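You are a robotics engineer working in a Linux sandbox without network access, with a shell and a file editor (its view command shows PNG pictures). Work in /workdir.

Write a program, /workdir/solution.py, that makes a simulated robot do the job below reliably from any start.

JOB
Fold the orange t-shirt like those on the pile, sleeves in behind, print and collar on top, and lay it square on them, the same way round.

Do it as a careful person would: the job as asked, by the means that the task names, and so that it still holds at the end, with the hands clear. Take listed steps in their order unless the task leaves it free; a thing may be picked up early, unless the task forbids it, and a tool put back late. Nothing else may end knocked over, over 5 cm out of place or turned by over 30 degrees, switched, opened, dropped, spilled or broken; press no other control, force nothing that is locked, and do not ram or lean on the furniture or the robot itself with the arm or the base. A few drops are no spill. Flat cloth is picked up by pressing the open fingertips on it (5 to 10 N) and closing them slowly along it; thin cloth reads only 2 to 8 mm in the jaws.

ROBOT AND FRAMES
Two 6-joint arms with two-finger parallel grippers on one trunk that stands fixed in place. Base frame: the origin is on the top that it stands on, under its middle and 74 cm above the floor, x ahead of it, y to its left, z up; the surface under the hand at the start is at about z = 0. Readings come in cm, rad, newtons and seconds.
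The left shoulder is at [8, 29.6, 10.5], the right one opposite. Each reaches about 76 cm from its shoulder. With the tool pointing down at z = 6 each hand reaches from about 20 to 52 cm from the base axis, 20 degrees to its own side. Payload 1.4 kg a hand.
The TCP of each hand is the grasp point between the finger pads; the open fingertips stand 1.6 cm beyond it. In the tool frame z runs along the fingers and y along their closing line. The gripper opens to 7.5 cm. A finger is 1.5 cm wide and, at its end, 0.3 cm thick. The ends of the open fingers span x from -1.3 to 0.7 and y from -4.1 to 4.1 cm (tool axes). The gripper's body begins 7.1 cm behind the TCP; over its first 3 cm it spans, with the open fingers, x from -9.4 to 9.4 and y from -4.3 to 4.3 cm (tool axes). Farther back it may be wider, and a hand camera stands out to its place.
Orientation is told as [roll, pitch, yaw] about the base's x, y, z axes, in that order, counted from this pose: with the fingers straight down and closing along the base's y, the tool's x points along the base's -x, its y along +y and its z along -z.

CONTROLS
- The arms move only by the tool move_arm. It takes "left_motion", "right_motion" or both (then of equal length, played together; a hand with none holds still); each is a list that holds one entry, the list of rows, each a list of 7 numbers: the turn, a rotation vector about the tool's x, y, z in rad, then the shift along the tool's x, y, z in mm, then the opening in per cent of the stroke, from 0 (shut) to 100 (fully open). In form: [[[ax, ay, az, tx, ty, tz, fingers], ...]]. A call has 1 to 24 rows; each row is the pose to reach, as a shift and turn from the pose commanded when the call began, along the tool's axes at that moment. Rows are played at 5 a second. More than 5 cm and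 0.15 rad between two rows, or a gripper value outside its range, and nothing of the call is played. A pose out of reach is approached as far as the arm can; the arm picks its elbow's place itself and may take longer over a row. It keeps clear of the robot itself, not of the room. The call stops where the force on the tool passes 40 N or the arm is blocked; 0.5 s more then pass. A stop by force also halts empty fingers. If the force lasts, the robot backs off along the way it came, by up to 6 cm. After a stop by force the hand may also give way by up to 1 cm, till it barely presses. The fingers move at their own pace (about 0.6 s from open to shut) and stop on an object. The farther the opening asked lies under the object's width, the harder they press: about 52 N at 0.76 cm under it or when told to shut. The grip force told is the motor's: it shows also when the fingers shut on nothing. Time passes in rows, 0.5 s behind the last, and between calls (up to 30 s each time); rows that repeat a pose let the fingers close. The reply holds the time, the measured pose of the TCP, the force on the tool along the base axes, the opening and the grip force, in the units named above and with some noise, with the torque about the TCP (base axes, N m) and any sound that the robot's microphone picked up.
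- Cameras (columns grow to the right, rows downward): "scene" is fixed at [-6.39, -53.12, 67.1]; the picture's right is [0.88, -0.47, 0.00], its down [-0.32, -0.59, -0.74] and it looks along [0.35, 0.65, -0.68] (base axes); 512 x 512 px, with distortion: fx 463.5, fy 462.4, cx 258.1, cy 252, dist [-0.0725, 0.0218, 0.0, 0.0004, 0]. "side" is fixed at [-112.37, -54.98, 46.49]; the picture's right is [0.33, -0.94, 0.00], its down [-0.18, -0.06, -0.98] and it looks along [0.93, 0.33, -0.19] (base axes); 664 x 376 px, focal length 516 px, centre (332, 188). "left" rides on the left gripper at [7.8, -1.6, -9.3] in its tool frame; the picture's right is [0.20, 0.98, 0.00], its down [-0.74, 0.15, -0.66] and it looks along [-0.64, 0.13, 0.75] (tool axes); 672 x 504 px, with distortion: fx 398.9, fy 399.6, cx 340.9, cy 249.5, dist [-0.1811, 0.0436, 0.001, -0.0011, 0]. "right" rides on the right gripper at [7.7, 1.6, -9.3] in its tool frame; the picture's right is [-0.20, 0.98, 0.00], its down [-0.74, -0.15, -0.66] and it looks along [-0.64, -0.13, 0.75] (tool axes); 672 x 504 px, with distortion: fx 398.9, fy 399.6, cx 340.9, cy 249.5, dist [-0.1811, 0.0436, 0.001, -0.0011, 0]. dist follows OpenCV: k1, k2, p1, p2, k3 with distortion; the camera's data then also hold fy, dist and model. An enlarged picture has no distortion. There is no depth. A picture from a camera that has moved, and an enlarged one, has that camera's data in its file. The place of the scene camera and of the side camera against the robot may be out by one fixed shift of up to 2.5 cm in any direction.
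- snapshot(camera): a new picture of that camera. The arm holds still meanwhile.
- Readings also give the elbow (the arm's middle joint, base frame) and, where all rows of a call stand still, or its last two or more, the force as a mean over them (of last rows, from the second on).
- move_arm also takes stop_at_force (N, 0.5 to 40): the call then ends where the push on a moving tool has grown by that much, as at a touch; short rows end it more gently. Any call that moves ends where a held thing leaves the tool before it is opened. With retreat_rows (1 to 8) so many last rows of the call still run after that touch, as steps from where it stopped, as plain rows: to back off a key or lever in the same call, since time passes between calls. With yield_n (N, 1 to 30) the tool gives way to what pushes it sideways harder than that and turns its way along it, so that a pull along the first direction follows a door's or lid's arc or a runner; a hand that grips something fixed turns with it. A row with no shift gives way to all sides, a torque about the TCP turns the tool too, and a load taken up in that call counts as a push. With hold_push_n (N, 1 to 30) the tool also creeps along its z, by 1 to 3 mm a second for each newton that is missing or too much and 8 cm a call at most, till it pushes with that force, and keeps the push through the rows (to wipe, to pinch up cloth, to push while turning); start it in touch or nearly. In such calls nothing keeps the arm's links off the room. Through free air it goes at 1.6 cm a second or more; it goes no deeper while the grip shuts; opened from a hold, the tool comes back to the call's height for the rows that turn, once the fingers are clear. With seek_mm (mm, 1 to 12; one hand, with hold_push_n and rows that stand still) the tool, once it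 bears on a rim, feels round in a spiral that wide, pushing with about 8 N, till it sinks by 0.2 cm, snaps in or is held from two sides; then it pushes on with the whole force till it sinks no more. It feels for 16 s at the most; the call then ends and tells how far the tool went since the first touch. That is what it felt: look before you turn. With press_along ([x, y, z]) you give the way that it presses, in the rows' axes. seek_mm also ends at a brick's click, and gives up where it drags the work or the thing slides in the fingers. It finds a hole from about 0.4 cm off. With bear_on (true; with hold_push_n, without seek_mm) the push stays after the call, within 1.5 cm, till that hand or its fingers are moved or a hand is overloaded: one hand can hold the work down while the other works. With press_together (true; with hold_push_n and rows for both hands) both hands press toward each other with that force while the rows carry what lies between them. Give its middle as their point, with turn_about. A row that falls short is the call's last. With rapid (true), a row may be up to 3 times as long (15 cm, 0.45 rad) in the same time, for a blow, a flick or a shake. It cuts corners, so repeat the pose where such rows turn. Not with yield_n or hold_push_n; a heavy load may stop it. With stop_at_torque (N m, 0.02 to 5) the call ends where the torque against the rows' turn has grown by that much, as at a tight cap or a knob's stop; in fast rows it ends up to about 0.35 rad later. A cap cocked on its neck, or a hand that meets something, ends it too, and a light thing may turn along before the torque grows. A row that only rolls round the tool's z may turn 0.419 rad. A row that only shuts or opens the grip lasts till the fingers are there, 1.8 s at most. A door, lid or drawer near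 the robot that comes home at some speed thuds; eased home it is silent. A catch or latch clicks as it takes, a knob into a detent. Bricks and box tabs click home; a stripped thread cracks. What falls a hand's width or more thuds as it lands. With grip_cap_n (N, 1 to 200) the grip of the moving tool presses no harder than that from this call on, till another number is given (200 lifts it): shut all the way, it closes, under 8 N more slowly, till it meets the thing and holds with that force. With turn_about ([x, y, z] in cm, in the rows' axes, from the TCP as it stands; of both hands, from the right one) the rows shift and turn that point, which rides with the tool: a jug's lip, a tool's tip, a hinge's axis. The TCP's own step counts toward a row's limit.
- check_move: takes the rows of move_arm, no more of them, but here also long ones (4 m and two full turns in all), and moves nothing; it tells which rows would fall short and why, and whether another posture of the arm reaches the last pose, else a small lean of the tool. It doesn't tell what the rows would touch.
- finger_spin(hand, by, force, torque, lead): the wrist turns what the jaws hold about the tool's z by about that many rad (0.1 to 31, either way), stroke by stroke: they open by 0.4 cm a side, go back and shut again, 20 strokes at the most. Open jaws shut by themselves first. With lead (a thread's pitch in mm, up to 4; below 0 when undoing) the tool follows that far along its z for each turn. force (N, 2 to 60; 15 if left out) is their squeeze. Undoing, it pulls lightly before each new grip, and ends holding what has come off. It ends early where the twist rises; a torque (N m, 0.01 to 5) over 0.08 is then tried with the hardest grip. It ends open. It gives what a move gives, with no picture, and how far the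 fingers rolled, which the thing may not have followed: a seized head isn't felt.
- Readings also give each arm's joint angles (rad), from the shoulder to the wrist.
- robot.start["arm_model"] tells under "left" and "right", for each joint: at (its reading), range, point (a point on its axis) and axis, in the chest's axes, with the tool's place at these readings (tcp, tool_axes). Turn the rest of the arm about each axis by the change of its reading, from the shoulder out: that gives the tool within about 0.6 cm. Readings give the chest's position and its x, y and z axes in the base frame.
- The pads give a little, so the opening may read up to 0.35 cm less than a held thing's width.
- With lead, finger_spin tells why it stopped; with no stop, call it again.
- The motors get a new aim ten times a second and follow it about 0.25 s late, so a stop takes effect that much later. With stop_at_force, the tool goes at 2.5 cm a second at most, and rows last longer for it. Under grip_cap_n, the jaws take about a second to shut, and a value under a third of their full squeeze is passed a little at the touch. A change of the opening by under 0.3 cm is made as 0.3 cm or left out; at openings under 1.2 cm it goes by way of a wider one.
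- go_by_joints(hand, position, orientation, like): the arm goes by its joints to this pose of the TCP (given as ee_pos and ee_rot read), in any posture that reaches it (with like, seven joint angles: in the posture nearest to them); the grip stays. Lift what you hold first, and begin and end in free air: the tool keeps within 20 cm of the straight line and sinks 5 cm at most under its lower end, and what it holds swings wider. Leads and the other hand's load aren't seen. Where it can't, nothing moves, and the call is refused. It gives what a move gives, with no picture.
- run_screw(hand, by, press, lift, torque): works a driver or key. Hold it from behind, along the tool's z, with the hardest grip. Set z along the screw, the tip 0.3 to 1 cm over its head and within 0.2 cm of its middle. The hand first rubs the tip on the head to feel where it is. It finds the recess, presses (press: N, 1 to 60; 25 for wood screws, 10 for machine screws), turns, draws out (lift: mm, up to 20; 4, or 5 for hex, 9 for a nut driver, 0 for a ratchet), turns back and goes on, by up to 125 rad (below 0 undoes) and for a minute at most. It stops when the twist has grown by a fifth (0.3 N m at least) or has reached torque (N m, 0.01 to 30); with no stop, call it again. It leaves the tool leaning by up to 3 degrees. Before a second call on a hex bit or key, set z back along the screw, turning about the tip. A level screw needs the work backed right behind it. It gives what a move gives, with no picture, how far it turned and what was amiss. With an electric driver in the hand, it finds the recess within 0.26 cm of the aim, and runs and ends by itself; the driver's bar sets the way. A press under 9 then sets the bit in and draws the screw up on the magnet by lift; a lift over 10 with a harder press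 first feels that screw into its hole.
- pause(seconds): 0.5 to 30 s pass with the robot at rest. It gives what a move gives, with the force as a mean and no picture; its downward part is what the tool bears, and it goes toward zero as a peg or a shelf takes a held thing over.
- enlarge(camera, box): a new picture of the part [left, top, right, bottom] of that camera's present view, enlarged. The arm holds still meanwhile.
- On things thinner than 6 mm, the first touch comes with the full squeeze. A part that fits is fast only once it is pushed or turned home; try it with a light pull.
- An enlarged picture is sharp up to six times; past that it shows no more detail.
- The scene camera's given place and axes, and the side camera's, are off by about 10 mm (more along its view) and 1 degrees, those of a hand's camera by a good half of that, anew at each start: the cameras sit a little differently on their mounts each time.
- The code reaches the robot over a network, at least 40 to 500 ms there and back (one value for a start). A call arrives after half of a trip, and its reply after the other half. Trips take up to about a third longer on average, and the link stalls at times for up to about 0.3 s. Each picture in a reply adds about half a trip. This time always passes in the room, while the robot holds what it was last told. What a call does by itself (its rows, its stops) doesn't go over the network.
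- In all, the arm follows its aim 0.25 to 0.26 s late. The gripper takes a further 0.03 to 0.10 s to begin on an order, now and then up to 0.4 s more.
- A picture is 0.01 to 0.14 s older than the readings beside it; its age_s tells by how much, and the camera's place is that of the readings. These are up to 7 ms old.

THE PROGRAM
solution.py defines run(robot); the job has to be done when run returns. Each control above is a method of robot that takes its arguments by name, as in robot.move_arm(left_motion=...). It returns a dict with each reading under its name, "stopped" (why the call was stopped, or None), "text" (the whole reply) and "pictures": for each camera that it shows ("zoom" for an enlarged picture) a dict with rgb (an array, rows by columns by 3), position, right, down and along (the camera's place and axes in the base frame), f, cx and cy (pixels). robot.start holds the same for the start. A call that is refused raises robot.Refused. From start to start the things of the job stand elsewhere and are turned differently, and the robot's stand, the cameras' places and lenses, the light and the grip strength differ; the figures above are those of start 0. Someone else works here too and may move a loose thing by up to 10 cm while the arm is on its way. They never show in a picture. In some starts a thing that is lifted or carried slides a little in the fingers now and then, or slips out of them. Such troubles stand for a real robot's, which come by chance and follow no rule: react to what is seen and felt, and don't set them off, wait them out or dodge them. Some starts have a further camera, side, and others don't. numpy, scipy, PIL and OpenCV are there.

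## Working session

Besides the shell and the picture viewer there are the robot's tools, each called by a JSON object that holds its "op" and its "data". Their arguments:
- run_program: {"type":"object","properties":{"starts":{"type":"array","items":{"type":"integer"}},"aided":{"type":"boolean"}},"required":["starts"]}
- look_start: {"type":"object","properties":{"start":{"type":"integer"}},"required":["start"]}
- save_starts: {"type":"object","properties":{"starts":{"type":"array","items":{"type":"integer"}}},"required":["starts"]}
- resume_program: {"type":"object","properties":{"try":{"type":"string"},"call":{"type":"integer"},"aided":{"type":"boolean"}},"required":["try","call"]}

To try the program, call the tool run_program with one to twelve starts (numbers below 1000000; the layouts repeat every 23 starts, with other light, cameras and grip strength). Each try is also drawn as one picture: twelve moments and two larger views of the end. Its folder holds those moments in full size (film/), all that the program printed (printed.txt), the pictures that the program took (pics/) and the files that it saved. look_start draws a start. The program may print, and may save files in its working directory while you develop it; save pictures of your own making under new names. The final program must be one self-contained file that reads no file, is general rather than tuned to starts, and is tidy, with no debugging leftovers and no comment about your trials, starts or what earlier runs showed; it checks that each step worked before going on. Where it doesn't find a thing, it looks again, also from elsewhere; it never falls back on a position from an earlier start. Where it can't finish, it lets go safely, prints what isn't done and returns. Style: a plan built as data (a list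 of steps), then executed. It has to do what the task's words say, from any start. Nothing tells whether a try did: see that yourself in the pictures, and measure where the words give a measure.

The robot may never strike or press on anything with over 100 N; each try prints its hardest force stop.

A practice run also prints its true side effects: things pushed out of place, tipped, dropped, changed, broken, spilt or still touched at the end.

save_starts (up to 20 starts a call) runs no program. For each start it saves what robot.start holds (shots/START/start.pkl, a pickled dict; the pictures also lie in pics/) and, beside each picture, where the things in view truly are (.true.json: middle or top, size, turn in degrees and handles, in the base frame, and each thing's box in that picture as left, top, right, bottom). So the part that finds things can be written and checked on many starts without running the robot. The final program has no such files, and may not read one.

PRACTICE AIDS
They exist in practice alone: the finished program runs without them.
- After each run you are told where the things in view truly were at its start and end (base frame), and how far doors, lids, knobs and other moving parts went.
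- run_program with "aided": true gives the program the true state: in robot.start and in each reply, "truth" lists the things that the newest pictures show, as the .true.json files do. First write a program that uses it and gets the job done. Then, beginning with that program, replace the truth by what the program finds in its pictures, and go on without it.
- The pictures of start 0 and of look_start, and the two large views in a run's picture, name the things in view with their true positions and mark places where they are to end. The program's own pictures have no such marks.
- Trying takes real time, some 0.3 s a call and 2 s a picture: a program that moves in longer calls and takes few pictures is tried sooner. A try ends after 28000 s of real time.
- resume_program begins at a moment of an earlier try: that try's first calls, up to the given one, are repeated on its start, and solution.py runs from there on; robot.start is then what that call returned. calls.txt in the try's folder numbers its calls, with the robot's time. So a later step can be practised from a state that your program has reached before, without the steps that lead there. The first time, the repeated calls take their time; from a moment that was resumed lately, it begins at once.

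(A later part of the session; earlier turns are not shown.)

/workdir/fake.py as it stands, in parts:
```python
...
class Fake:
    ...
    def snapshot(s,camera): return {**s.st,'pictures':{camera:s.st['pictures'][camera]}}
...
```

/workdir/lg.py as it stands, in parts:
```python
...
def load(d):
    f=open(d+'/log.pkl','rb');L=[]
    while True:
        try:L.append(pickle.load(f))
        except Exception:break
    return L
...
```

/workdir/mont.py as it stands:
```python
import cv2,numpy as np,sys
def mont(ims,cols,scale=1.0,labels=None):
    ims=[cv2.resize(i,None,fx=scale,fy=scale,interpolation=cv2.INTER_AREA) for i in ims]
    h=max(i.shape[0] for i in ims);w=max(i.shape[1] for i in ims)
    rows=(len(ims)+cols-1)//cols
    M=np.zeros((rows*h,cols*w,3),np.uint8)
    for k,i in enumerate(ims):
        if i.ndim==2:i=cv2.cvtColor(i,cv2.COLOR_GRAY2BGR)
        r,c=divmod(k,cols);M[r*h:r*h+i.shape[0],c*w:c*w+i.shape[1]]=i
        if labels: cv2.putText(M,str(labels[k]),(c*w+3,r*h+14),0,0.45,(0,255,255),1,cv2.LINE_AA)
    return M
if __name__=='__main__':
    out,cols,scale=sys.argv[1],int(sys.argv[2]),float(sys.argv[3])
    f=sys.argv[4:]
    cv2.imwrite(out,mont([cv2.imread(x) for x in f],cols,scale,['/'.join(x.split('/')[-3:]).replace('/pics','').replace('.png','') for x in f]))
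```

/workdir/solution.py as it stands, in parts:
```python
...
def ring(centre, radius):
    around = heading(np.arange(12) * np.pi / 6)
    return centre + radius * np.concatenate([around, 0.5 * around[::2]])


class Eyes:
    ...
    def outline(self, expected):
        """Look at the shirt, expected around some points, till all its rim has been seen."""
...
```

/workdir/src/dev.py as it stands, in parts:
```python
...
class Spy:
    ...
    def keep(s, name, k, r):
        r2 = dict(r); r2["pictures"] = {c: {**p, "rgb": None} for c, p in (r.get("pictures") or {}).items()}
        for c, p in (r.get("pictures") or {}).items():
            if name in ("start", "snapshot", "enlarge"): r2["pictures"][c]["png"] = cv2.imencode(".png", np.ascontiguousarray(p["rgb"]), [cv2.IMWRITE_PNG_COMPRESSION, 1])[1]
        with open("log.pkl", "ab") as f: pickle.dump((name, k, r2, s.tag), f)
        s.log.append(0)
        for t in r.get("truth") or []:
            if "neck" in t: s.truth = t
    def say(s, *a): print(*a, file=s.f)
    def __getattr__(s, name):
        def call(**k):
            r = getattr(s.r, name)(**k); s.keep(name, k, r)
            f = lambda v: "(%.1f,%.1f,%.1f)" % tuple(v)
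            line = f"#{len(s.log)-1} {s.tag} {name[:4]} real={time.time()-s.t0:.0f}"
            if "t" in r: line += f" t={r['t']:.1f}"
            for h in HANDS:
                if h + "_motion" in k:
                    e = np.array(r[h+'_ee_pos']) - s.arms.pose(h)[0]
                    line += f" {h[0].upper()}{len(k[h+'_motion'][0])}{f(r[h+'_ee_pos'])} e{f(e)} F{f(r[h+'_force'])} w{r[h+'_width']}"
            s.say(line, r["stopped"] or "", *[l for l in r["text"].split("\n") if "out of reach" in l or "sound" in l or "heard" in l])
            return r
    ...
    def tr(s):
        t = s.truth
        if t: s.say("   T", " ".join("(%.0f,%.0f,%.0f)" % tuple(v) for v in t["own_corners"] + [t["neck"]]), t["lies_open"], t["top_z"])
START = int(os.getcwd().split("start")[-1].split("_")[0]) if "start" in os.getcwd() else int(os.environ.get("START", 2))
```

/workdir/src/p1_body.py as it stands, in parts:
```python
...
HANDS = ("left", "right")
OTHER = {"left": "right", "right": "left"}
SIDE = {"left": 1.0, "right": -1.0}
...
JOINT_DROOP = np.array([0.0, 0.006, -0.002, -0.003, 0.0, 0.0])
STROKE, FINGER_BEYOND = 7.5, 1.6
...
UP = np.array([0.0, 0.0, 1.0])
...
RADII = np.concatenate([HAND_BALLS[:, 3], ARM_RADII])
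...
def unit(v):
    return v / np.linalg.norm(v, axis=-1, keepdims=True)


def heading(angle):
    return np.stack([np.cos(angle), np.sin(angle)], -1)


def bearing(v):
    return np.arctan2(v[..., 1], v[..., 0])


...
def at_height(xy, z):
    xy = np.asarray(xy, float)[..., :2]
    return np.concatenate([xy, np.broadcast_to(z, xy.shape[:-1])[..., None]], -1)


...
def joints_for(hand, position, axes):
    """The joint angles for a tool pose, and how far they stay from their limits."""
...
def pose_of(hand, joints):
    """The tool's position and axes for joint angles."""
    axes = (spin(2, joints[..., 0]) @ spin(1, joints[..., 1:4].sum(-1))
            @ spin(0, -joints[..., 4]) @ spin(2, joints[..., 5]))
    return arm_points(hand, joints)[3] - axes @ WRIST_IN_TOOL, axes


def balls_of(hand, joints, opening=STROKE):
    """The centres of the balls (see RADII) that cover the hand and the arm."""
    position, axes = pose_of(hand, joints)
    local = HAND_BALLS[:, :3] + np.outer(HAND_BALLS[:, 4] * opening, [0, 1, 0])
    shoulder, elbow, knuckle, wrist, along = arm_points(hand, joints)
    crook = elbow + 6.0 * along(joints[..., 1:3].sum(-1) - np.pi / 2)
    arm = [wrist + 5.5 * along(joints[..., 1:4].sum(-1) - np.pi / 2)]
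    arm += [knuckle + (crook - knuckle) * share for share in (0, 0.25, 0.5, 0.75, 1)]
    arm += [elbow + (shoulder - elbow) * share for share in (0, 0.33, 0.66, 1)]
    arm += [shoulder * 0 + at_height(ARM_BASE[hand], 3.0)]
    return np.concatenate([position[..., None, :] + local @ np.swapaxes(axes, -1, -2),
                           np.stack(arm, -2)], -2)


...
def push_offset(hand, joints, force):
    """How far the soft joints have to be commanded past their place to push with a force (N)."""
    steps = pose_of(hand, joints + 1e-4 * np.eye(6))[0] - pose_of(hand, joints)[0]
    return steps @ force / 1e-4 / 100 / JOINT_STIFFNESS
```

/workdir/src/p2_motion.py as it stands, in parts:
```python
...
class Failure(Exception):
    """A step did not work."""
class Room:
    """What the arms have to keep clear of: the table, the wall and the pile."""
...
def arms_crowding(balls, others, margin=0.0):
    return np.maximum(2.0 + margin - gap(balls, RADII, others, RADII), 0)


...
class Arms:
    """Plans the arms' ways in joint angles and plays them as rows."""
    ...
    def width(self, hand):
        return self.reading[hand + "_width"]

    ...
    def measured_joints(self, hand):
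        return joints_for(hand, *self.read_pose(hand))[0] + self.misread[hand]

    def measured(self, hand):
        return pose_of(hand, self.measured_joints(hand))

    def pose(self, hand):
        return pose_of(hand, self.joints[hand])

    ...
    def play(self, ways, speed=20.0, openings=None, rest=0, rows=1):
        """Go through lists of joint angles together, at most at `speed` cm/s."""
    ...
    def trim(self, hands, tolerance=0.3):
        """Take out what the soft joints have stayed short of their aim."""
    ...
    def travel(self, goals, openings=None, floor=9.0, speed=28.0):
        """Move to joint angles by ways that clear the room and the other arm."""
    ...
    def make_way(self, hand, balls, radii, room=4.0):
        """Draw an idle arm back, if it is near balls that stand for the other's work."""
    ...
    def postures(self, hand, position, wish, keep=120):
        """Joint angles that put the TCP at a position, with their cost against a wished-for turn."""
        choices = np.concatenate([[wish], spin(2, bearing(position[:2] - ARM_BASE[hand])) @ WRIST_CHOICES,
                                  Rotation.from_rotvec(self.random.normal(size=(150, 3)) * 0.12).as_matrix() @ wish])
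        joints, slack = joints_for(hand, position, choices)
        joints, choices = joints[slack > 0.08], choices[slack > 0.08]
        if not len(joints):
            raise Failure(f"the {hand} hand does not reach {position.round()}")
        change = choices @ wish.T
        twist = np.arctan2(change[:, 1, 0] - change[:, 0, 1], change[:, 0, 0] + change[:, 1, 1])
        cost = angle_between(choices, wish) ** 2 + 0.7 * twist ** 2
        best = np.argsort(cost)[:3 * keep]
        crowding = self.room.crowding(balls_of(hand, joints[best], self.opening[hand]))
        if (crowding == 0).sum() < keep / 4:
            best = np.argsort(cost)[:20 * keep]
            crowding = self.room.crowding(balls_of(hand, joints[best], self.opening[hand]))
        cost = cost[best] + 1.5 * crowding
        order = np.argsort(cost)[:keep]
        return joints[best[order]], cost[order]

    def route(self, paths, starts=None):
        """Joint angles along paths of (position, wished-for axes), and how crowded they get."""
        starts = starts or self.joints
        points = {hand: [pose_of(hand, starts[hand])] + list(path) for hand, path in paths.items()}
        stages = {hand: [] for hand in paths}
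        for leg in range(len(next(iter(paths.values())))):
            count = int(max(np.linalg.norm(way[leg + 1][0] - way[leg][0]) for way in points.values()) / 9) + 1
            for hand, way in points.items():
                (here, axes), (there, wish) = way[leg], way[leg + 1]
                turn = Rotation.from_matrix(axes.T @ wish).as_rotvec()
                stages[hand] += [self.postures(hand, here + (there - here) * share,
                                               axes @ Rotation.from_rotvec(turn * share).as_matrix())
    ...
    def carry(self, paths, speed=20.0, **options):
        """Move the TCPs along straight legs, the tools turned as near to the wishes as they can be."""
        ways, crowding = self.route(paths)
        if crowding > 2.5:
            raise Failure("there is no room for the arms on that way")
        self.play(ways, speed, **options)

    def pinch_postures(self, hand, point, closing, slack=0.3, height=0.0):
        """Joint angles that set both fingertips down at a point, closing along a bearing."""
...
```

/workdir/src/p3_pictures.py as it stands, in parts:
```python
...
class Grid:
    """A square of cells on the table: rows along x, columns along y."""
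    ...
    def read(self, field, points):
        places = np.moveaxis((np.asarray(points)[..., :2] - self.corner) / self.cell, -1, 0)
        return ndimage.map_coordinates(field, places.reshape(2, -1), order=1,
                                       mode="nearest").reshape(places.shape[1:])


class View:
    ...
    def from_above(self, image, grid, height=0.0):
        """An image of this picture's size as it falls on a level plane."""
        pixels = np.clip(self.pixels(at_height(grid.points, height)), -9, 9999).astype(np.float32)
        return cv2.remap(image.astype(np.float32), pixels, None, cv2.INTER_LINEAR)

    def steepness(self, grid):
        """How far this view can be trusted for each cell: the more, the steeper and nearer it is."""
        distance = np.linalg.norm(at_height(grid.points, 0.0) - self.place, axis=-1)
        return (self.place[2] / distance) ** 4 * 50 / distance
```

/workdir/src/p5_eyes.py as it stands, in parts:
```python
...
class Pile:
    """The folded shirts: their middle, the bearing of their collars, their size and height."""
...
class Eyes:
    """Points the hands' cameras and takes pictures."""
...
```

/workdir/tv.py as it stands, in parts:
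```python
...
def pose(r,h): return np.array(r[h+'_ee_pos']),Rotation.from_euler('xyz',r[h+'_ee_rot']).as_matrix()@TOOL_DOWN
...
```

```bash
cd /workdir
python3 - <<'E'
import re
p='/workdir/src/dev.py'; s=open(p).read()
s=s.replace("""e = np.array(r[h+'_ee_pos']) - s.arms.pose(h)[0]
""","""s.arms.reading = r; m = s.arms.measured(h)[0]; e = m - s.arms.pose(h)[0]
""").replace("{f(r[h+'_ee_pos'])} e","{f(m)} e")
s=s.replace("""        with open("log.pkl", "ab")""","""        if "arms" in vars(s):
            a = s.arms; r2["state"] = {n: dict(getattr(a, n)) for n in ("command", "joints", "lead", "bias", "opening")}
        with open("log.pkl", "ab")""")
s+='''
def restore(r, name, call):
    d = "/workdir/runs/" + name + "/"; log = []
    with open(d + "log.pkl", "rb") as f:
        while True:
            try: log.append(pickle.load(f))
            except EOFError: break
    cal = pickle.load(open(d + "cal.pkl", "rb")); now = r.start
    first = cal[5] if len(cal) > 5 else log[0][2]
    pickle.dump(tuple(cal[:5]) + (first,), open("cal.pkl", "wb"))
    r.start = first; room = Room(); arms = Arms(r, room); eyes = Eyes(r, arms); r.arms = arms; arms.reading = now
    arms.misread, eyes.mount_error, room.walls, room.edges, p = cal[:5]
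    room.pile = Pile(p["centre"], p["collar"], p["size"], p["top"])
    at = max(i for i, l in enumerate(log) if abs(l[2].get("t", -9) - now["t"]) < 0.05)
    for l in log[:at + 1]:
        for t in l[2].get("truth") or []:
            if "neck" in t: r.truth = t
    if "state" in log[at][2]:
        for n, v in log[at][2]["state"].items(): setattr(arms, n, v)
    else:
        for name, k, _, _ in log[:at + 1]:
            for h in HANDS:
                if h + "_motion" in k:
                    row = np.array(k[h + "_motion"][0][-1]); p, R = arms.command[h]
                    arms.command[h] = p + R @ row[3:6] / 10, R @ Rotation.from_rotvec(row[:3]).as_matrix(); arms.opening[h] = row[6] * STROKE / 100
        for h in HANDS: arms.joints[h] = joints_for(h, *arms.command[h])[0] + arms.misread[h] - JOINT_DROOP
    return arms, eyes
def draw(shirt, name, marks=(), lines=(), grid=None, height=0.8):
    g = grid or Grid(shirt.centre, 40, 0.2); acc = 0; ws = 1e-12
    for v in shirt.views:
        w = (v.steepness(g) ** 6 * (v.from_above(v.clear, g, height) > 0.99))[..., None]; acc = acc + w * v.from_above(v.rgb, g, height); ws = ws + w
    im = np.ascontiguousarray((acc / ws)[::-1, ::-1, ::-1].astype(np.uint8)); n = len(im) - 1
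    px = lambda p: (n - ((np.asarray(p)[..., :2] - g.corner) / g.cell)[..., ::-1]).round().astype(np.int32)
    for p in px(shirt.rim[::6]): cv2.circle(im, tuple(map(int, p)), 0, (0, 255, 255), -1)
    for l in lines: cv2.polylines(im, [px(l)], True, (255, 255, 0), 1)
    for t, p in marks: cv2.circle(im, tuple(map(int, px(p))), 2, (255, 0, 0), -1); cv2.putText(im, t, tuple(map(int, px(p) + 3)), 0, 0.45, (255, 0, 0), 1)
    cv2.imwrite(name, im)
'''
s=s.replace('''START = int(os.getcwd().split("start")[-1].split("_")[0]) if "start" in os.getcwd()''','''import re
START = int(re.findall(r"start(\\d+)", os.getcwd())[-1]) if "start" in os.getcwd()''')
open(p,'w').write(s)
E
cat fake.py dry.py lg.py tv.py
```

```text
# kinematic stand-in robot for dry runs
import pickle,numpy as np,copy,json
from scipy.spatial.transform import Rotation as Rot
import solution as S
class Fake:
    class Refused(Exception): pass
    def __init__(s,start):
        s.start=pickle.load(open(f'/workdir/shots/{start}/start.pkl','rb'))
        s.start['truth']=json.load(open(f'/workdir/shots/{start}/pics/000_scene.true.json'))['things']
        s.st=copy.copy(s.start); s.c={h:(np.array(s.st[h+'_ee_pos']),Rot.from_euler('xyz',s.st[h+'_ee_rot']).as_matrix()@S.TOOL_DOWN) for h in S.HANDS}
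    def move_arm(s,**k):
        m=3 if k.get('rapid') else 1
        for h in S.HANDS:
            if h+'_motion' in k:
                p,R=q0=s.c[h]
                for i,r in enumerate(k[h+'_motion'][0]):
                    q=(p+R@np.array(r[3:6])/10,R@Rot.from_rotvec(r[:3]).as_matrix())
                    if S.joints_for(h,*q)[1]<-0.02: print('!!!! unreachable',h,i,q[0],S.joints_for(h,*q))
                    if np.linalg.norm(q[0]-q0[0])>5*m or S.angle_between(q[1],q0[1])>0.15*m: print('!!!! too long',np.linalg.norm(q[0]-q0[0]),S.angle_between(q[1],q0[1]))
                    q0=q
                s.c[h]=q;n=i+1; s.st[h+'_width']=max(0.3,round(r[6]*.075,2))
                s.st[h+'_ee_pos']=list(q[0].round(2));s.st[h+'_ee_rot']=list(Rot.from_matrix(q[1]@S.TOOL_DOWN).as_euler('xyz'))
        s.st['t']+=n*.2+.5
        return copy.copy(s.st)
    def snapshot(s,camera): return {**s.st,'pictures':{camera:s.st['pictures'][camera]}}
    def pause(s,seconds): return s.st
    def check_move(s,**k): return {'text':'ok'}
    def go_by_joints(s,**k): return s.st
import fake,solution as S,numpy as np,os,time
rb=fake.Fake(2)
S.find_errors=lambda v:(dict.fromkeys(S.HANDS,np.zeros(12)),1)
S.find_table=lambda v:([(np.array([1.,0]),62.)],[(np.array([0,1.]),37.),(np.array([-1.,0]),7.)])
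S.find_pile=lambda v,g:S.Pile(np.array([23.,-52]),-0.3,np.array([21.5,24.4]),4.1)
def cm(views,grid,h):
    p=grid.points; return 1.0*((abs(p[...,0]-30)<8)&(abs(p[...,1]-5)<22)),np.ones(p.shape[:2],bool)
S.cloth_map=cm
t=time.time();S.run(rb);print(time.time()-t)
import pickle, cv2, numpy as np
def load(d):
    f=open(d+'/log.pkl','rb');L=[]
    while True:
        try:L.append(pickle.load(f))
        except Exception:break
    return L
def pic(p):
    p=dict(p); p['rgb']=cv2.imdecode(p['png'],1); return p
import pickle,numpy as np,cv2,sys,glob,time,lg
exec(open('src/p1_body.py').read()+open('src/p3_pictures.py').read()+open('src/p4_survey.py').read())
np.set_printoptions(precision=2,suppress=True,linewidth=190)
def mk(p,c,st):
    J={h:joints_for(h,np.array(st[h+'_ee_pos']),Rotation.from_euler('xyz',st[h+'_ee_rot']).as_matrix()@TOOL_DOWN)[0] for h in HANDS}
    v=View(p,c,J)
    n=len(HAND_BALLS);B=np.concatenate([balls_of(h,J[h])[n*(h==c):] for h in HANDS]+[TRUNK_BALLS[:,:3]]);R=np.concatenate([RADII[n*(h==c):] for h in HANDS]+[TRUNK_BALLS[:,3]])
    v.sort_pixels(B,R+1.5); return v
def pose(r,h): return np.array(r[h+'_ee_pos']),Rotation.from_euler('xyz',r[h+'_ee_rot']).as_matrix()@TOOL_DOWN
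def views_of(d,want=lambda tag:tag=='survey'):
    L=lg.load(d);st=L[0][2];V=[];M={}
    for h in HANDS:
        v=View(lg.pic(st['pictures'][h]),h,None);p,R=pose(st,h);M[h]=R.T@(v.place-p),R.T@v.frame
    for name,k,r,tag in L:
        if 'left_ee_pos' in r: last=r
        if name=='snapshot' and want(tag):
            c=k['camera'];v=mk(lg.pic(r['pictures'][c]),c,last);v.tag=tag
            if c in HANDS: R=v.frame@M[c][1].T;v.joints[c]=joints_for(c,v.place-R@M[c][0],R)[0]
            V.append(v)
    return V,M
def fix(V,M,e):
    for v in V:
        if v.camera in HANDS:
            E=e[v.camera];p,R=pose_of(v.camera,v.joints[v.camera]+E[:6]);v.place=p+R@(M[v.camera][0]+E[6:9]);v.frame=R@Rotation.from_rotvec(E[9:]).as_matrix()@M[v.camera][1]
```

```bash
cd /workdir && python3 - <<'E'
p='src/p1_body.py'; s=open(p).read()
s=s.replace('''def balls_of(''','''def tip_of(hand, joints):
    """The place between the fingertips, and the tool's axes."""
    position, axes = pose_of(hand, joints)
    return position + FINGER_BEYOND * axes[..., 2], axes


def balls_of(''')
open(p,'w').write(s)
p='src/p2_motion.py'; s=open(p).read()
s=s.replace("joints, slack = joints_for(hand, position, choices)","joints, slack = joints_for(hand, position - FINGER_BEYOND * choices[..., 2], choices)")
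s=s.replace("put the TCP at a position","put the fingertips at a position").replace("[pose_of(hand, starts[hand])]","[tip_of(hand, starts[hand])]").replace("Move the TCPs","Move the fingertips")
s=s.replace("return pose_of(hand, self.measured_joints(hand))","return tip_of(hand, self.measured_joints(hand))").replace("return pose_of(hand, self.joints[hand])","return tip_of(hand, self.joints[hand])")
open(p,'w').write(s)
E
cat > src/e5.py <<'E'

def tipped(way, angle):
    """Turn that swings down-pointing fingers toward a level direction."""
    return Rotation.from_rotvec(angle * np.array([way[1], -way[0], 0.0])).as_matrix()
def pinch(arms, grips, opening=4.5, force=4.0, height=0.0):
    r = arms.robot
    opts = {h: arms.pinch_postures(h, np.array(g[0][:2]), g[1], g[2], height) for h, g in grips.items()}
    if len(grips) == 2:
        c = opts["left"][2][:, None] + opts["right"][2] + 1.5 * arms_crowding(balls_of("left", opts["left"][0], opening)[:, None], balls_of("right", opts["right"][0], opening)[None], 1.0)
        pick = dict(zip(HANDS, np.unravel_index(c.argmin(), c.shape)))
    else: pick = dict.fromkeys(grips, 0)
    down = {h: opts[h][0][i] for h, i in pick.items()}; above = {h: opts[h][1][i] for h, i in pick.items()}
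    high = {}
    for h in grips:
        p, R = tip_of(h, above[h]); j, c = arms.postures(h, p + 5 * UP, R); high[h] = j[np.argmin(c + ((j - above[h]) ** 2).sum(1))]
        if len(grips) == 1: arms.make_way(OTHER[h], balls_of(h, np.array([high[h], down[h], arms.joints[h]])), RADII, 8)
    arms.travel(high, dict.fromkeys(grips, opening))
    arms.play({h: [above[h]] for h in grips}); arms.trim(grips)
    press = {h: down[h] + push_offset(h, down[h], -force * UP) for h in grips}
    arms.play({h: [down[h], press[h]] for h in grips}, 8.0)
    for h in grips: r.snapshot(camera=h)
    arms.play({h: [press[h] + push_offset(h, down[h], -2.0 * UP)] for h in grips}, openings=dict.fromkeys(grips, 0.0), rows=7)
    for h in grips: r.snapshot(camera=h)
    arms.play({h: [down[h], (down[h] + above[h]) / 2] for h in grips})
    if min(arms.width(h) for h in grips) < 0.08: raise Failure("empty")
    return {h: tip_of(h, down[h]) for h in grips}
def release(arms, hands, op=2.5):
    for h in hands: arms.robot.snapshot(camera=h)
    arms.robot.snapshot(camera="scene")
    arms.play({}, openings=dict.fromkeys(hands, op), rows=1)
    P = {h: arms.pose(h) for h in hands}
    arms.carry({h: [(p - 4 * R[:, 2], R), (p - 5 * R[:, 2] + 4 * UP, R)] for h, (p, R) in P.items()}, 12)
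def fold_over(arms, held, line, out, tilt=0.8, top=9.0, land=1.2):
    paths = {}
    for h, (p, R) in held.items():
        rad = (p[:2] - line) @ out
        paths[h] = [(at_height(p[:2] - rad * (1 - np.cos(a)) * out, land + min(0.8 * rad, top) * np.sin(a)), tipped(out, tilt * min(a / 2.2, 1)) @ R) for a in np.linspace(0, np.pi, 6)[1:]]
    arms.carry(paths, 12); release(arms, held)
def rectangle(s, along):
    pts = s.grid.points[s.mask]; a = bearing(along) + np.radians(np.arange(-20, 20, 0.5))
    lo, hi = np.percentile(pts @ heading(np.r_[a - np.pi / 2, a]).T, [2, 98], axis=0).reshape(2, 2, -1)
    i = (hi - lo).prod(0).argmin(); ax = heading(np.array([a[i] - np.pi / 2, a[i]]))
    return (lo + hi)[:, i] / 2 @ ax, ax, (hi - lo)[:, i] / 0.96
def run(robot):
    r = Spy(robot)
    try: go(r, *restore(r, "009_start2", 146))
    except Exception: r.say(traceback.format_exc()); print("failed")
def go(r, arms, eyes):
    n = [0]
    def look(c, rad=26):
        r.tag = "look%d" % n[0]; s = eyes.outline(ring(np.array(c), rad)); r.tr(); r.tag = "work"
        t = r.truth; K = np.array(t["own_corners"] + [t["neck"]])[:, :2]; r.say("   area", s.area)
        draw(s, "top%d.png" % n[0], zip("1234n", K)); n[0] += 1
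        return s, K
    def assign(a, b):
        def cost(a, b):
            A, B = (arms.pinch_postures(h, *g) for h, g in zip(HANDS, (a, b)))
            if not len(A[0]) or not len(B[0]): return 99
            return (A[2][:, None] + B[2] + 1.5 * arms_crowding(balls_of("left", A[0])[:, None], balls_of("right", B[0])[None], 6.0)).min()
        return dict(zip(HANDS, (a, b) if cost(a, b) < cost(b, a) else (b, a)))
    W = {}
    for h in HANDS:
        R = arms.pose(h)[1]; ax = np.cross(R[:, 2], -UP); W[h] = Rotation.from_rotvec(unit(ax) * np.arccos(-R[2, 2])).as_matrix() @ R
    P = lambda pts, sp: {h: [(np.array([x, SIDE[h] * sp / 2, z], float), tipped([1, 0], t) @ W[h]) for x, z, t in pts] for h in HANDS}
    arms.carry(P([(52, 50, 0)], 33), 15)
    arms.carry(P([(46, 42, 0.2), (17, 7, 0.6), (13, 2.5, 0.6), (12.5, 0.8, 0.6)], 32), 16)
    release(arms, HANDS)
    s, K = look((35, 0))
    for side in (0, 1):
        hem = [s.rim[(s.rim @ unit(np.array([-1., sg]))).argmax()] for sg in (-1, 1)]
        if side == 0:
            origin = np.mean(hem, 0); across = unit(hem[0] - hem[1]); along = np.array([-across[1], across[0]])
        out = across * (1, -1)[side]
        end = s.rim[(s.rim @ unit(out + 0.2 * along)).argmax()]
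        cuff = s.rim[np.linalg.norm(s.rim - (end - 3 * along), axis=1).argmin()]
        held = pinch(arms, assign((hem[side] - 1.0 * out + 2.0 * along, bearing(out), 0.3), (cuff - 1.0 * out, bearing(out), 0.3)))
        fold_over(arms, held, origin + 10.6 * out, out)
        s, K = look((35, 0))
    c, ax, size = rectangle(s, along); r.say("rect", c, np.degrees(bearing(ax[1])), size)
    held = pinch(arms, assign(*[(c + [sg * (size[0] / 2 - 3), 1.2 - size[1] / 2] @ ax, bearing(ax[1]), 0.3) for sg in (-1, 1)]))
    fold_over(arms, held, c + 0.8 * ax[1], -ax[1], top=12, land=2.0)
    s, K = look((45, 0), 16)
    c, ax, size = rectangle(s, along); r.say("rect", c, np.degrees(bearing(ax[1])), size)
E
cat src/p[1-5]*.py src/dev.py src/e5.py > solution.py
cat > dry.py <<'E'
import fake,solution as S,numpy as np,os,time,lg,sys,copy
rb=fake.Fake(2)
if len(sys.argv)>1:
    L=lg.load('/workdir/runs/'+sys.argv[1]); pics=rb.start['pictures']; tr=rb.start['truth']; rb.start=dict(L[int(sys.argv[2])][2]); rb.start['pictures']=pics; rb.start['truth']=tr; rb.st=copy.copy(rb.start)
    res=S.restore
    def restore(*a):
        arms,eyes=res(*a); rb.c=dict(arms.command); return arms,eyes
    S.restore=restore
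S.find_errors=lambda v:(dict.fromkeys(S.HANDS,np.zeros(12)),1)
S.find_table=lambda v:([(np.array([1.,0]),62.)],[(np.array([0,1.]),37.),(np.array([-1.,0]),7.)])
S.find_pile=lambda v,g:S.Pile(np.array([23.,-52]),-0.3,np.array([21.5,24.4]),4.1)
def cm(views,grid,h):
    p=grid.points; return 1.0*((abs(p[...,0]-35)<23)&(abs(p[...,1])<16.5)|(abs(p[...,0]-46)<5)&(abs(p[...,1])<26)),np.ones(p.shape[:2],bool)
S.cloth_map=cm
t=time.time();S.run(rb);print(time.time()-t)
E
mkdir -p /tmp/dry; cd /tmp/dry; rm -f log.pkl; START=2 python3 /workdir/dry.py 009_start2 146; grep -v snap dev.txt | sed 's/F([^)]*)//g' | cut -c1-170
```

```text
failed
3.09413480758667
#1  move real=0 t=209.2 L5(52.7,16.1,49.2) e(0.7,-0.4,-0.8)  w0.3 R5(52.4,-17.1,49.8) e(0.4,-0.6,-0.2)  w0.3 
#2  move real=0 t=213.7 L20(12.7,16.1,0.3) e(0.2,0.1,-0.5)  w0.3 R20(12.0,-15.8,0.4) e(-0.5,0.2,-0.4)  w0.3 
#6  move real=1 t=214.4 L1(12.7,16.1,0.3) e(0.2,0.1,-0.5)  w2.5 R1(12.0,-15.8,0.4) e(-0.5,0.2,-0.4)  w2.5 
#7  move real=1 t=215.7 L4(10.2,14.8,9.7) e(-0.5,-0.3,0.3)  w2.5 R4(10.2,-15.5,9.9) e(-0.4,0.3,0.4)  w2.5 
#8 look0 move real=1 t=218.2 L10(29.1,3.6,41.3) e(0.3,-0.3,0.6)  w7.5 R10(24.5,-11.9,41.5) e(-0.1,0.0,1.0)  w7.5 
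#9 look0 paus real=1 t=218.2 
   T (15,1,0) (21,-2,3) (10,7,0) (18,-10,0) (27,10,0) 0.2 8.0
   area 1683.0625
#12 work move real=1 t=221.3 L13(14.3,-15.5,8.9) e(0.0,-0.5,-0.1)  w4.5 R13(48.3,-24.8,9.0) e(0.8,-0.1,-0.0)  w4.5 
#13 work move real=1 t=222.2 L2(14.2,-15.3,3.9) e(-0.0,-0.3,-0.1)  w4.5 R2(47.4,-24.8,3.1) e(-0.1,-0.0,-0.9)  w4.5 
#14 work move real=1 t=222.9 R1(47.7,-24.7,5.0) e(0.2,0.0,1.0)  w4.5 
#15 work move real=1 t=224.2 L4(15.0,-14.4,-2.4) e(0.5,0.2,-1.0)  w4.5 R4(46.7,-24.9,-1.1) e(-0.1,-0.0,0.0)  w4.5 
#18 work move real=1 t=226.1 L7(15.2,-14.1,-3.1) e(0.5,0.2,-1.0)  w0.3 R7(46.3,-24.9,-1.6) e(-0.1,-0.0,0.0)  w0.3 
#21 work move real=1 t=227.0 L2(14.3,-15.4,2.6) e(0.0,-0.3,0.6)  w0.3 R2(47.9,-24.7,3.4) e(0.3,0.1,1.4)  w0.3 
#22 work move real=1 t=230.5 L15(14.1,-6.0,0.7) e(-0.1,0.2,-0.5)  w0.3 R15(47.1,4.0,1.2) e(-0.4,0.5,-0.0)  w0.3 
#26 work move real=1 t=231.2 L1(14.1,-6.0,0.7) e(-0.1,0.2,-0.5)  w2.5 R1(47.1,4.0,1.2) e(-0.4,0.5,-0.0)  w2.5 
#27 work move real=1 t=232.7 L5(16.4,-4.0,9.7) e(0.6,-0.1,0.4)  w2.5 R5(44.8,4.1,10.9) e(-0.0,0.1,1.6)  w2.5 
#28 look1 move real=2 t=235.2 L10(38.7,3.5,38.7) e(0.2,0.0,0.2)  w7.5 R10(24.2,-11.9,40.8) e(-0.4,-0.0,0.3)  w7.5 
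#29 look1 paus real=2 t=235.2 
   T (15,1,0) (21,-2,3) (10,7,0) (18,-10,0) (27,10,0) 0.2 8.0
   area 1683.0625
#32 work move real=2 t=237.5 L9(47.6,24.9,8.1) e(0.1,0.2,-0.9)  w4.5 R9(14.3,14.8,9.5) e(0.1,-0.2,0.5)  w4.5 
#33 work move real=2 t=238.4 L2(47.5,24.9,3.1) e(-0.0,0.1,-0.9)  w4.5 R2(14.3,15.1,4.5) e(0.1,0.1,0.5)  w4.5 
#34 work move real=2 t=239.1 L1(47.6,24.3,5.0) e(0.1,-0.5,1.0)  w4.5 R1(14.2,14.9,3.6) e(-0.1,-0.1,-0.4)  w4.5 
#35 work move real=2 t=240.4 L4(46.7,24.4,-1.1) e(-0.1,-0.4,0.0)  w4.5 R4(14.9,14.2,-2.1) e(0.3,-0.3,-0.7)  w4.5 
#38 work move real=2 t=242.3 L7(46.2,24.5,-1.6) e(-0.2,-0.4,0.0)  w0.3 R7(15.0,13.9,-2.8) e(0.3,-0.4,-0.7)  w0.3 
#41 work move real=2 t=243.2 L2(47.8,24.2,3.4) e(0.3,-0.5,1.4)  w0.3 R2(14.1,15.2,2.9) e(-0.2,0.1,0.9)  w0.3 
#42 work move real=2 t=246.9 L16(47.4,-3.8,1.1) e(-0.1,-0.3,-0.1)  w0.3 R16(14.0,6.0,1.6) e(-0.2,-0.2,0.4)  w0.3 
#46 work move real=2 t=247.6 L1(47.4,-3.8,1.1) e(-0.1,-0.3,-0.1)  w2.5 R1(14.0,6.0,1.6) e(-0.2,-0.2,0.4)  w2.5 
#47 work move real=2 t=249.1 L5(44.0,-4.5,9.4) e(-0.4,0.3,0.5)  w2.5 R5(15.2,3.3,9.4) e(-0.6,-0.6,-0.0)  w2.5 
#48 look2 move real=2 t=251.2 L8(37.8,3.9,39.3) e(-0.6,0.4,0.9)  w7.5 R8(23.9,-11.9,41.2) e(-0.8,0.0,0.7)  w7.5 
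#49 look2 paus real=3 t=251.2 
   T (15,1,0) (21,-2,3) (10,7,0) (18,-10,0) (27,10,0) 0.2 8.0
   area 1683.0625
rect [35.36427271  1.96543965] -10.5 [45.90216113 45.82822811]
#52 work move real=3 t=254.3 L13(17.3,26.1,9.5) e(-0.3,0.5,0.5)  w4.5 R13(10.4,-14.5,8.6) e(-0.0,-0.8,-0.4)  w4.5 
#53 work move real=3 t=255.2 L2(17.3,25.1,4.0) e(-0.4,-0.4,-0.0)  w4.5 R2(10.3,-14.0,3.3) e(-0.1,-0.3,-0.7)  w4.5 
#54 work move real=3 t=255.9 L1(18.0,25.9,4.1) e(0.3,0.3,0.1)  w4.5 R1(10.4,-13.5,4.5) e(0.1,0.2,0.5)  w4.5 
#55 work move real=3 t=257.2 L4(17.4,25.2,-0.6) e(-0.1,0.1,-0.2)  w4.5 R4(10.5,-12.9,-0.7) e(-0.0,0.0,-0.0)  w4.5 
#58 work move real=3 t=259.1 L7(17.3,25.0,-0.8) e(-0.1,0.1,-0.1)  w0.3 R7(10.5,-12.5,-1.1) e(-0.1,0.0,-0.0)  w0.3 
#61 work move real=3 t=259.8 L1(18.5,25.6,2.9) e(0.7,0.1,0.9)  w0.3 R1(10.5,-13.1,2.9) e(0.1,0.5,0.9)  w0.3 
Traceback (most recent call last):
  File "/workdir/solution.py", line 1116, in run
    try: go(r, *restore(r, "009_start2", 146))
         ~~^^^^^^^^^^^^^^^^^^^^^^^^^^^^^^^^^^^
  File "/workdir/solution.py", line 1151, in go
    fold_over(arms, held, c + 0.8 * ax[1], -ax[1], top=12, land=2.0)
    ~~~~~~~~~^^^^^^^^^^^^^^^^^^^^^^^^^^^^^^^^^^^^^^^^^^^^^^^^^^^^^^^
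  File "/workdir/solution.py", line 1108, in fold_over
    arms.carry(paths, 12); release(arms, held)
    ~~~~~~~~~~^^^^^^^^^^^
  File "/workdir/solution.py", line 451, in carry
    raise Failure("there is no room for the arms on that way")
solution.Failure: there is no room for the arms on that way
```

```bash
cd /workdir && python3 - <<'E'
p='src/e5.py'; s=open(p).read()
s=s.replace("""    fold_over(arms, held, c + 0.8""","""    d = np.array([min(0, 55 - c[0] - size[1] / 2), 0, 0]); held = {h: (p + d, R) for h, (p, R) in held.items()}; c = c + d[:2]
    arms.carry({h: [(p + 1.0 * UP, R)] for h, (p, R) in held.items()}, 10)
    fold_over(arms, held, c + 0.8""")
open(p,'w').write(s)
E
cat src/p[1-5]*.py src/dev.py src/e5.py > solution.py
```

```text
(no output)
```

{"op": "resume_program", "data": {"try": "009_start2", "call": 146, "aided": true}}

```text
start 2: the program ran to its end; ended at 230 s after 14 calls; force stops 0; side effects: none; picture: runs/010_start2/film.png
truly, at the start (base frame, cm): orange t-shirt middle [19.9, -1.0, 2.6], its own corners (two of the hem, then the upper outer ends) [[15.3, 0.6, 0.2], [20.7, -2.3, 2.7], [10.2, 7.0, 0.2], [17.8, -9.5, 0.1]], the middle of its top edge [27.0, 9.5, 0.3], 20% lying open; folded orange t-shirt middle [23.3, -51.9, 3.1], turned -107.0 degrees; folded orange t-shirt middle [23.2, -51.6, 1.0], turned -109.0 degrees
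truly, at the end (base frame, cm): orange t-shirt middle [32.3, 1.8, 0.7], its own corners (two of the hem, then the upper outer ends) [[12.9, -15.7, 4.0], [14.9, 15.6, 1.9], [40.5, 21.8, 0.1], [45.9, -18.5, 2.0]], the middle of its top edge [53.8, 3.7, 0.4], 75% lying open; folded orange t-shirt middle [23.2, -51.6, 1.0], turned -109.0 degrees; folded orange t-shirt middle [23.3, -51.9, 3.1], turned -107.0 degrees
failed
```

```bash
cd /workdir; grep -v snap runs/010_start2/dev.txt | cut -c1-200; cd runs/010_start2; ls pics/*.png; python3 ../../mont.py ../../v/a.png 3 0.8 top0.png $(ls pics/*.png | tail -5)
```

```text
#1  move real=10 t=209.8 L5(52.0,15.6,48.7) e(-0.0,-0.9,-1.3) F(0.9,-0.1,3.9) w0.3 R5(52.1,-15.7,49.7) e(0.1,0.8,-0.3) F(-5.8,-1.4,-10.7) w0.26 
#2  move real=27 t=214.8 L20(12.6,15.5,1.0) e(0.1,-0.5,0.2) F(0.1,0.0,6.1) w0.3 R20(12.5,-15.8,1.0) e(-0.0,0.2,0.2) F(2.8,4.1,2.2) w0.26 
#6  move real=39 t=217.2 L1(13.0,15.9,1.2) e(0.5,-0.1,0.4) F(0.5,0.2,9.8) w2.48 R1(12.4,-15.5,0.9) e(-0.1,0.5,0.1) F(2.4,2.5,3.6) w2.44 
#7  move real=43 t=218.8 L4(10.7,14.7,9.1) e(0.0,-0.5,-0.2) F(1.9,-0.4,-2.7) w2.52 R4(10.6,-15.3,9.2) e(-0.0,0.5,-0.2) F(1.1,-1.0,-3.4) w2.44 
#8 look0 move real=46 t=221.9 L10(28.7,4.1,40.7) e(-0.1,0.1,-0.0) F(-0.5,4.5,-5.8) w7.51 R10(24.8,-12.2,40.6) e(0.2,-0.3,0.1) F(-1.5,2.2,-3.7) w7.51 
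#9 look0 paus real=46 t=223.3 
   T (13,-16,4) (15,16,2) (40,22,0) (46,-18,2) (54,4,0) 0.75 4.0
   area 1331.4375
#12 work move real=51 t=228.2 L12(40.1,-7.5,19.6) e(-0.6,9.5,10.6) F(-1.6,2.0,-1.3) w4.92 R12(16.2,-12.1,13.7) e(2.9,1.7,4.7) F(1.0,-1.8,3.0) w4.92  left hand out of reach, approached as far as the ar
#13 work go_b real=51 t=229.5 
Traceback (most recent call last):
  File "solution.py", line 1116, in run
    try: go(r, *restore(r, "009_start2", 146))
         ~~^^^^^^^^^^^^^^^^^^^^^^^^^^^^^^^^^^^
  File "solution.py", line 1146, in go
    held = pinch(arms, assign((hem[side] - 1.0 * out + 2.0 * along, bearing(out), 0.3), (cuff - 1.0 * out, bearing(out), 0.3)))
  File "solution.py", line 1087, in pinch
    arms.travel(high, dict.fromkeys(grips, opening))
    ~~~~~~~~~~~^^^^^^^^^^^^^^^^^^^^^^^^^^^^^^^^^^^^^
  File "solution.py", line 375, in travel
    return self.play({hand: way[1][1:] for hand, way in zip(HANDS, pair) if hand in goals}, speed, openings)
           ~~~~~~~~~^^^^^^^^^^^^^^^^^^^^^^^^^^^^^^^^^^^^^^^^^^^^^^^^^^^^^^^^^^^^^^^^^^^^^^^^^^^^^^^^^^^^^^^^
  File "solution.py", line 293, in play
    self.send({hand: between(way, places) for hand, way in ways.items()},
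    ~~~~~~~~~^^^^^^^^^^^^^^^^^^^^^^^^^^^^^^^^^^^^^^^^^^^^^^^^^^^^^^^^^^^^
  File "solution.py", line 324, in send
    raise Failure(reason)
<run_path>.Failure: a pose was out of reach

pics/179_left.png
pics/180_right.png
pics/181_scene.png
pics/186_left.png
pics/187_right.png
```

View /workdir/v/a.png

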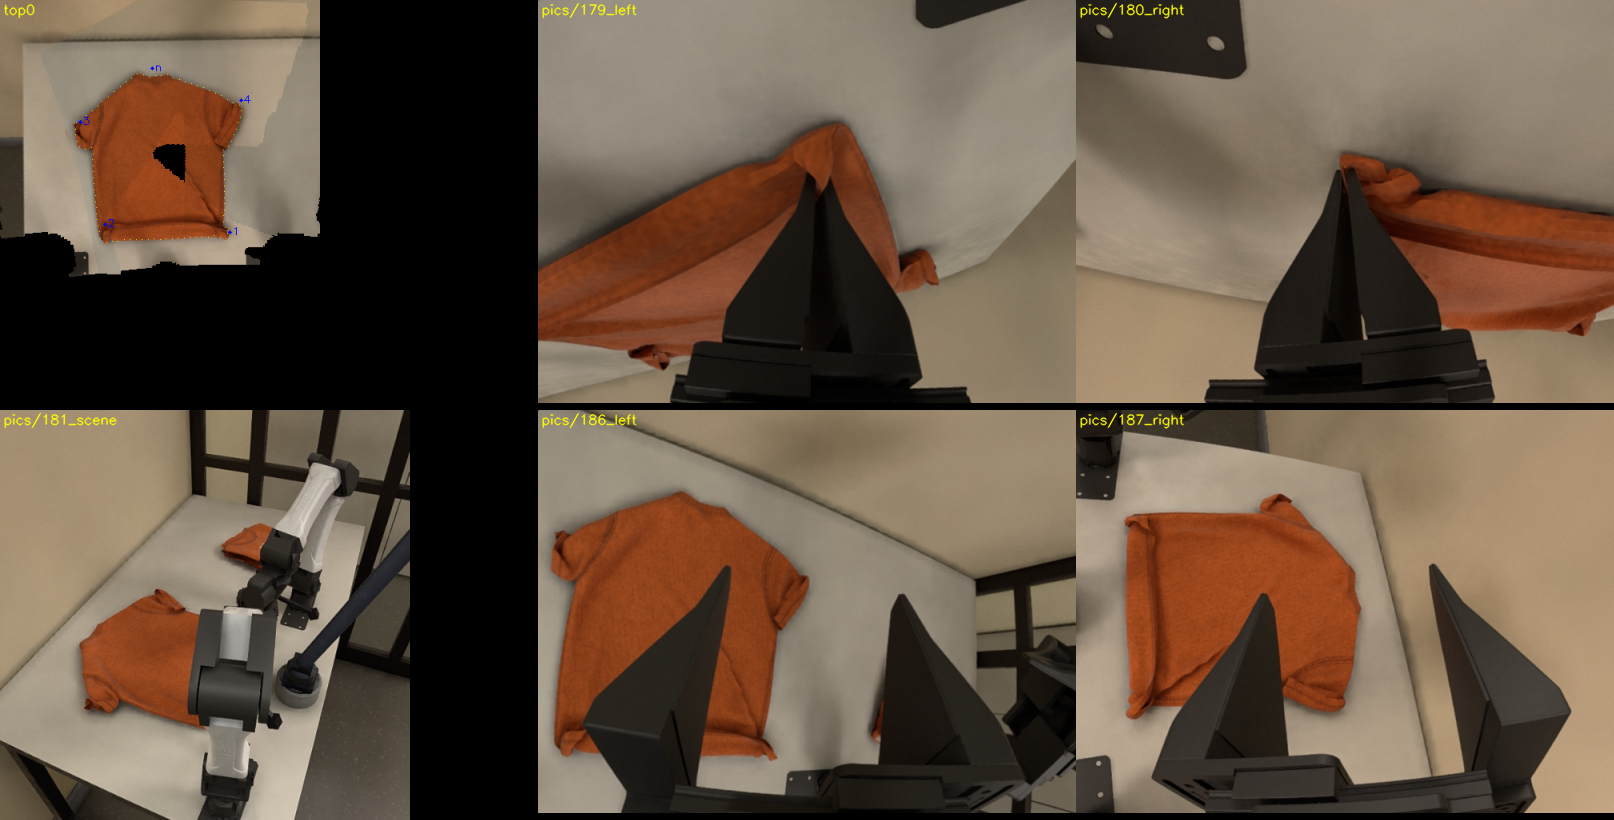

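```bash
cd /workdir && grep "#12" runs/010_start2/dev.txt | cut -c170-500; P=runs/009_start2/pics; python3 - <<'E'
import cv2,numpy as np
P='/workdir/runs/009_start2/pics/'
n=['112_right','117_right','138_right','144_right','165_right','171_right','164_left','170_left']
a=[cv2.imread(P+x+'.png')[40:340,130:530] for x in n]
cv2.imwrite('/workdir/v/a.png',np.vstack([np.hstack(a[0::2]),np.hstack(a[1::2])]))
E
```

```text
ch, approached as far as the arm can: row 10 (row 10: the arm would meet the other arm; short by 3.9 cm and 0.157 rad)
```

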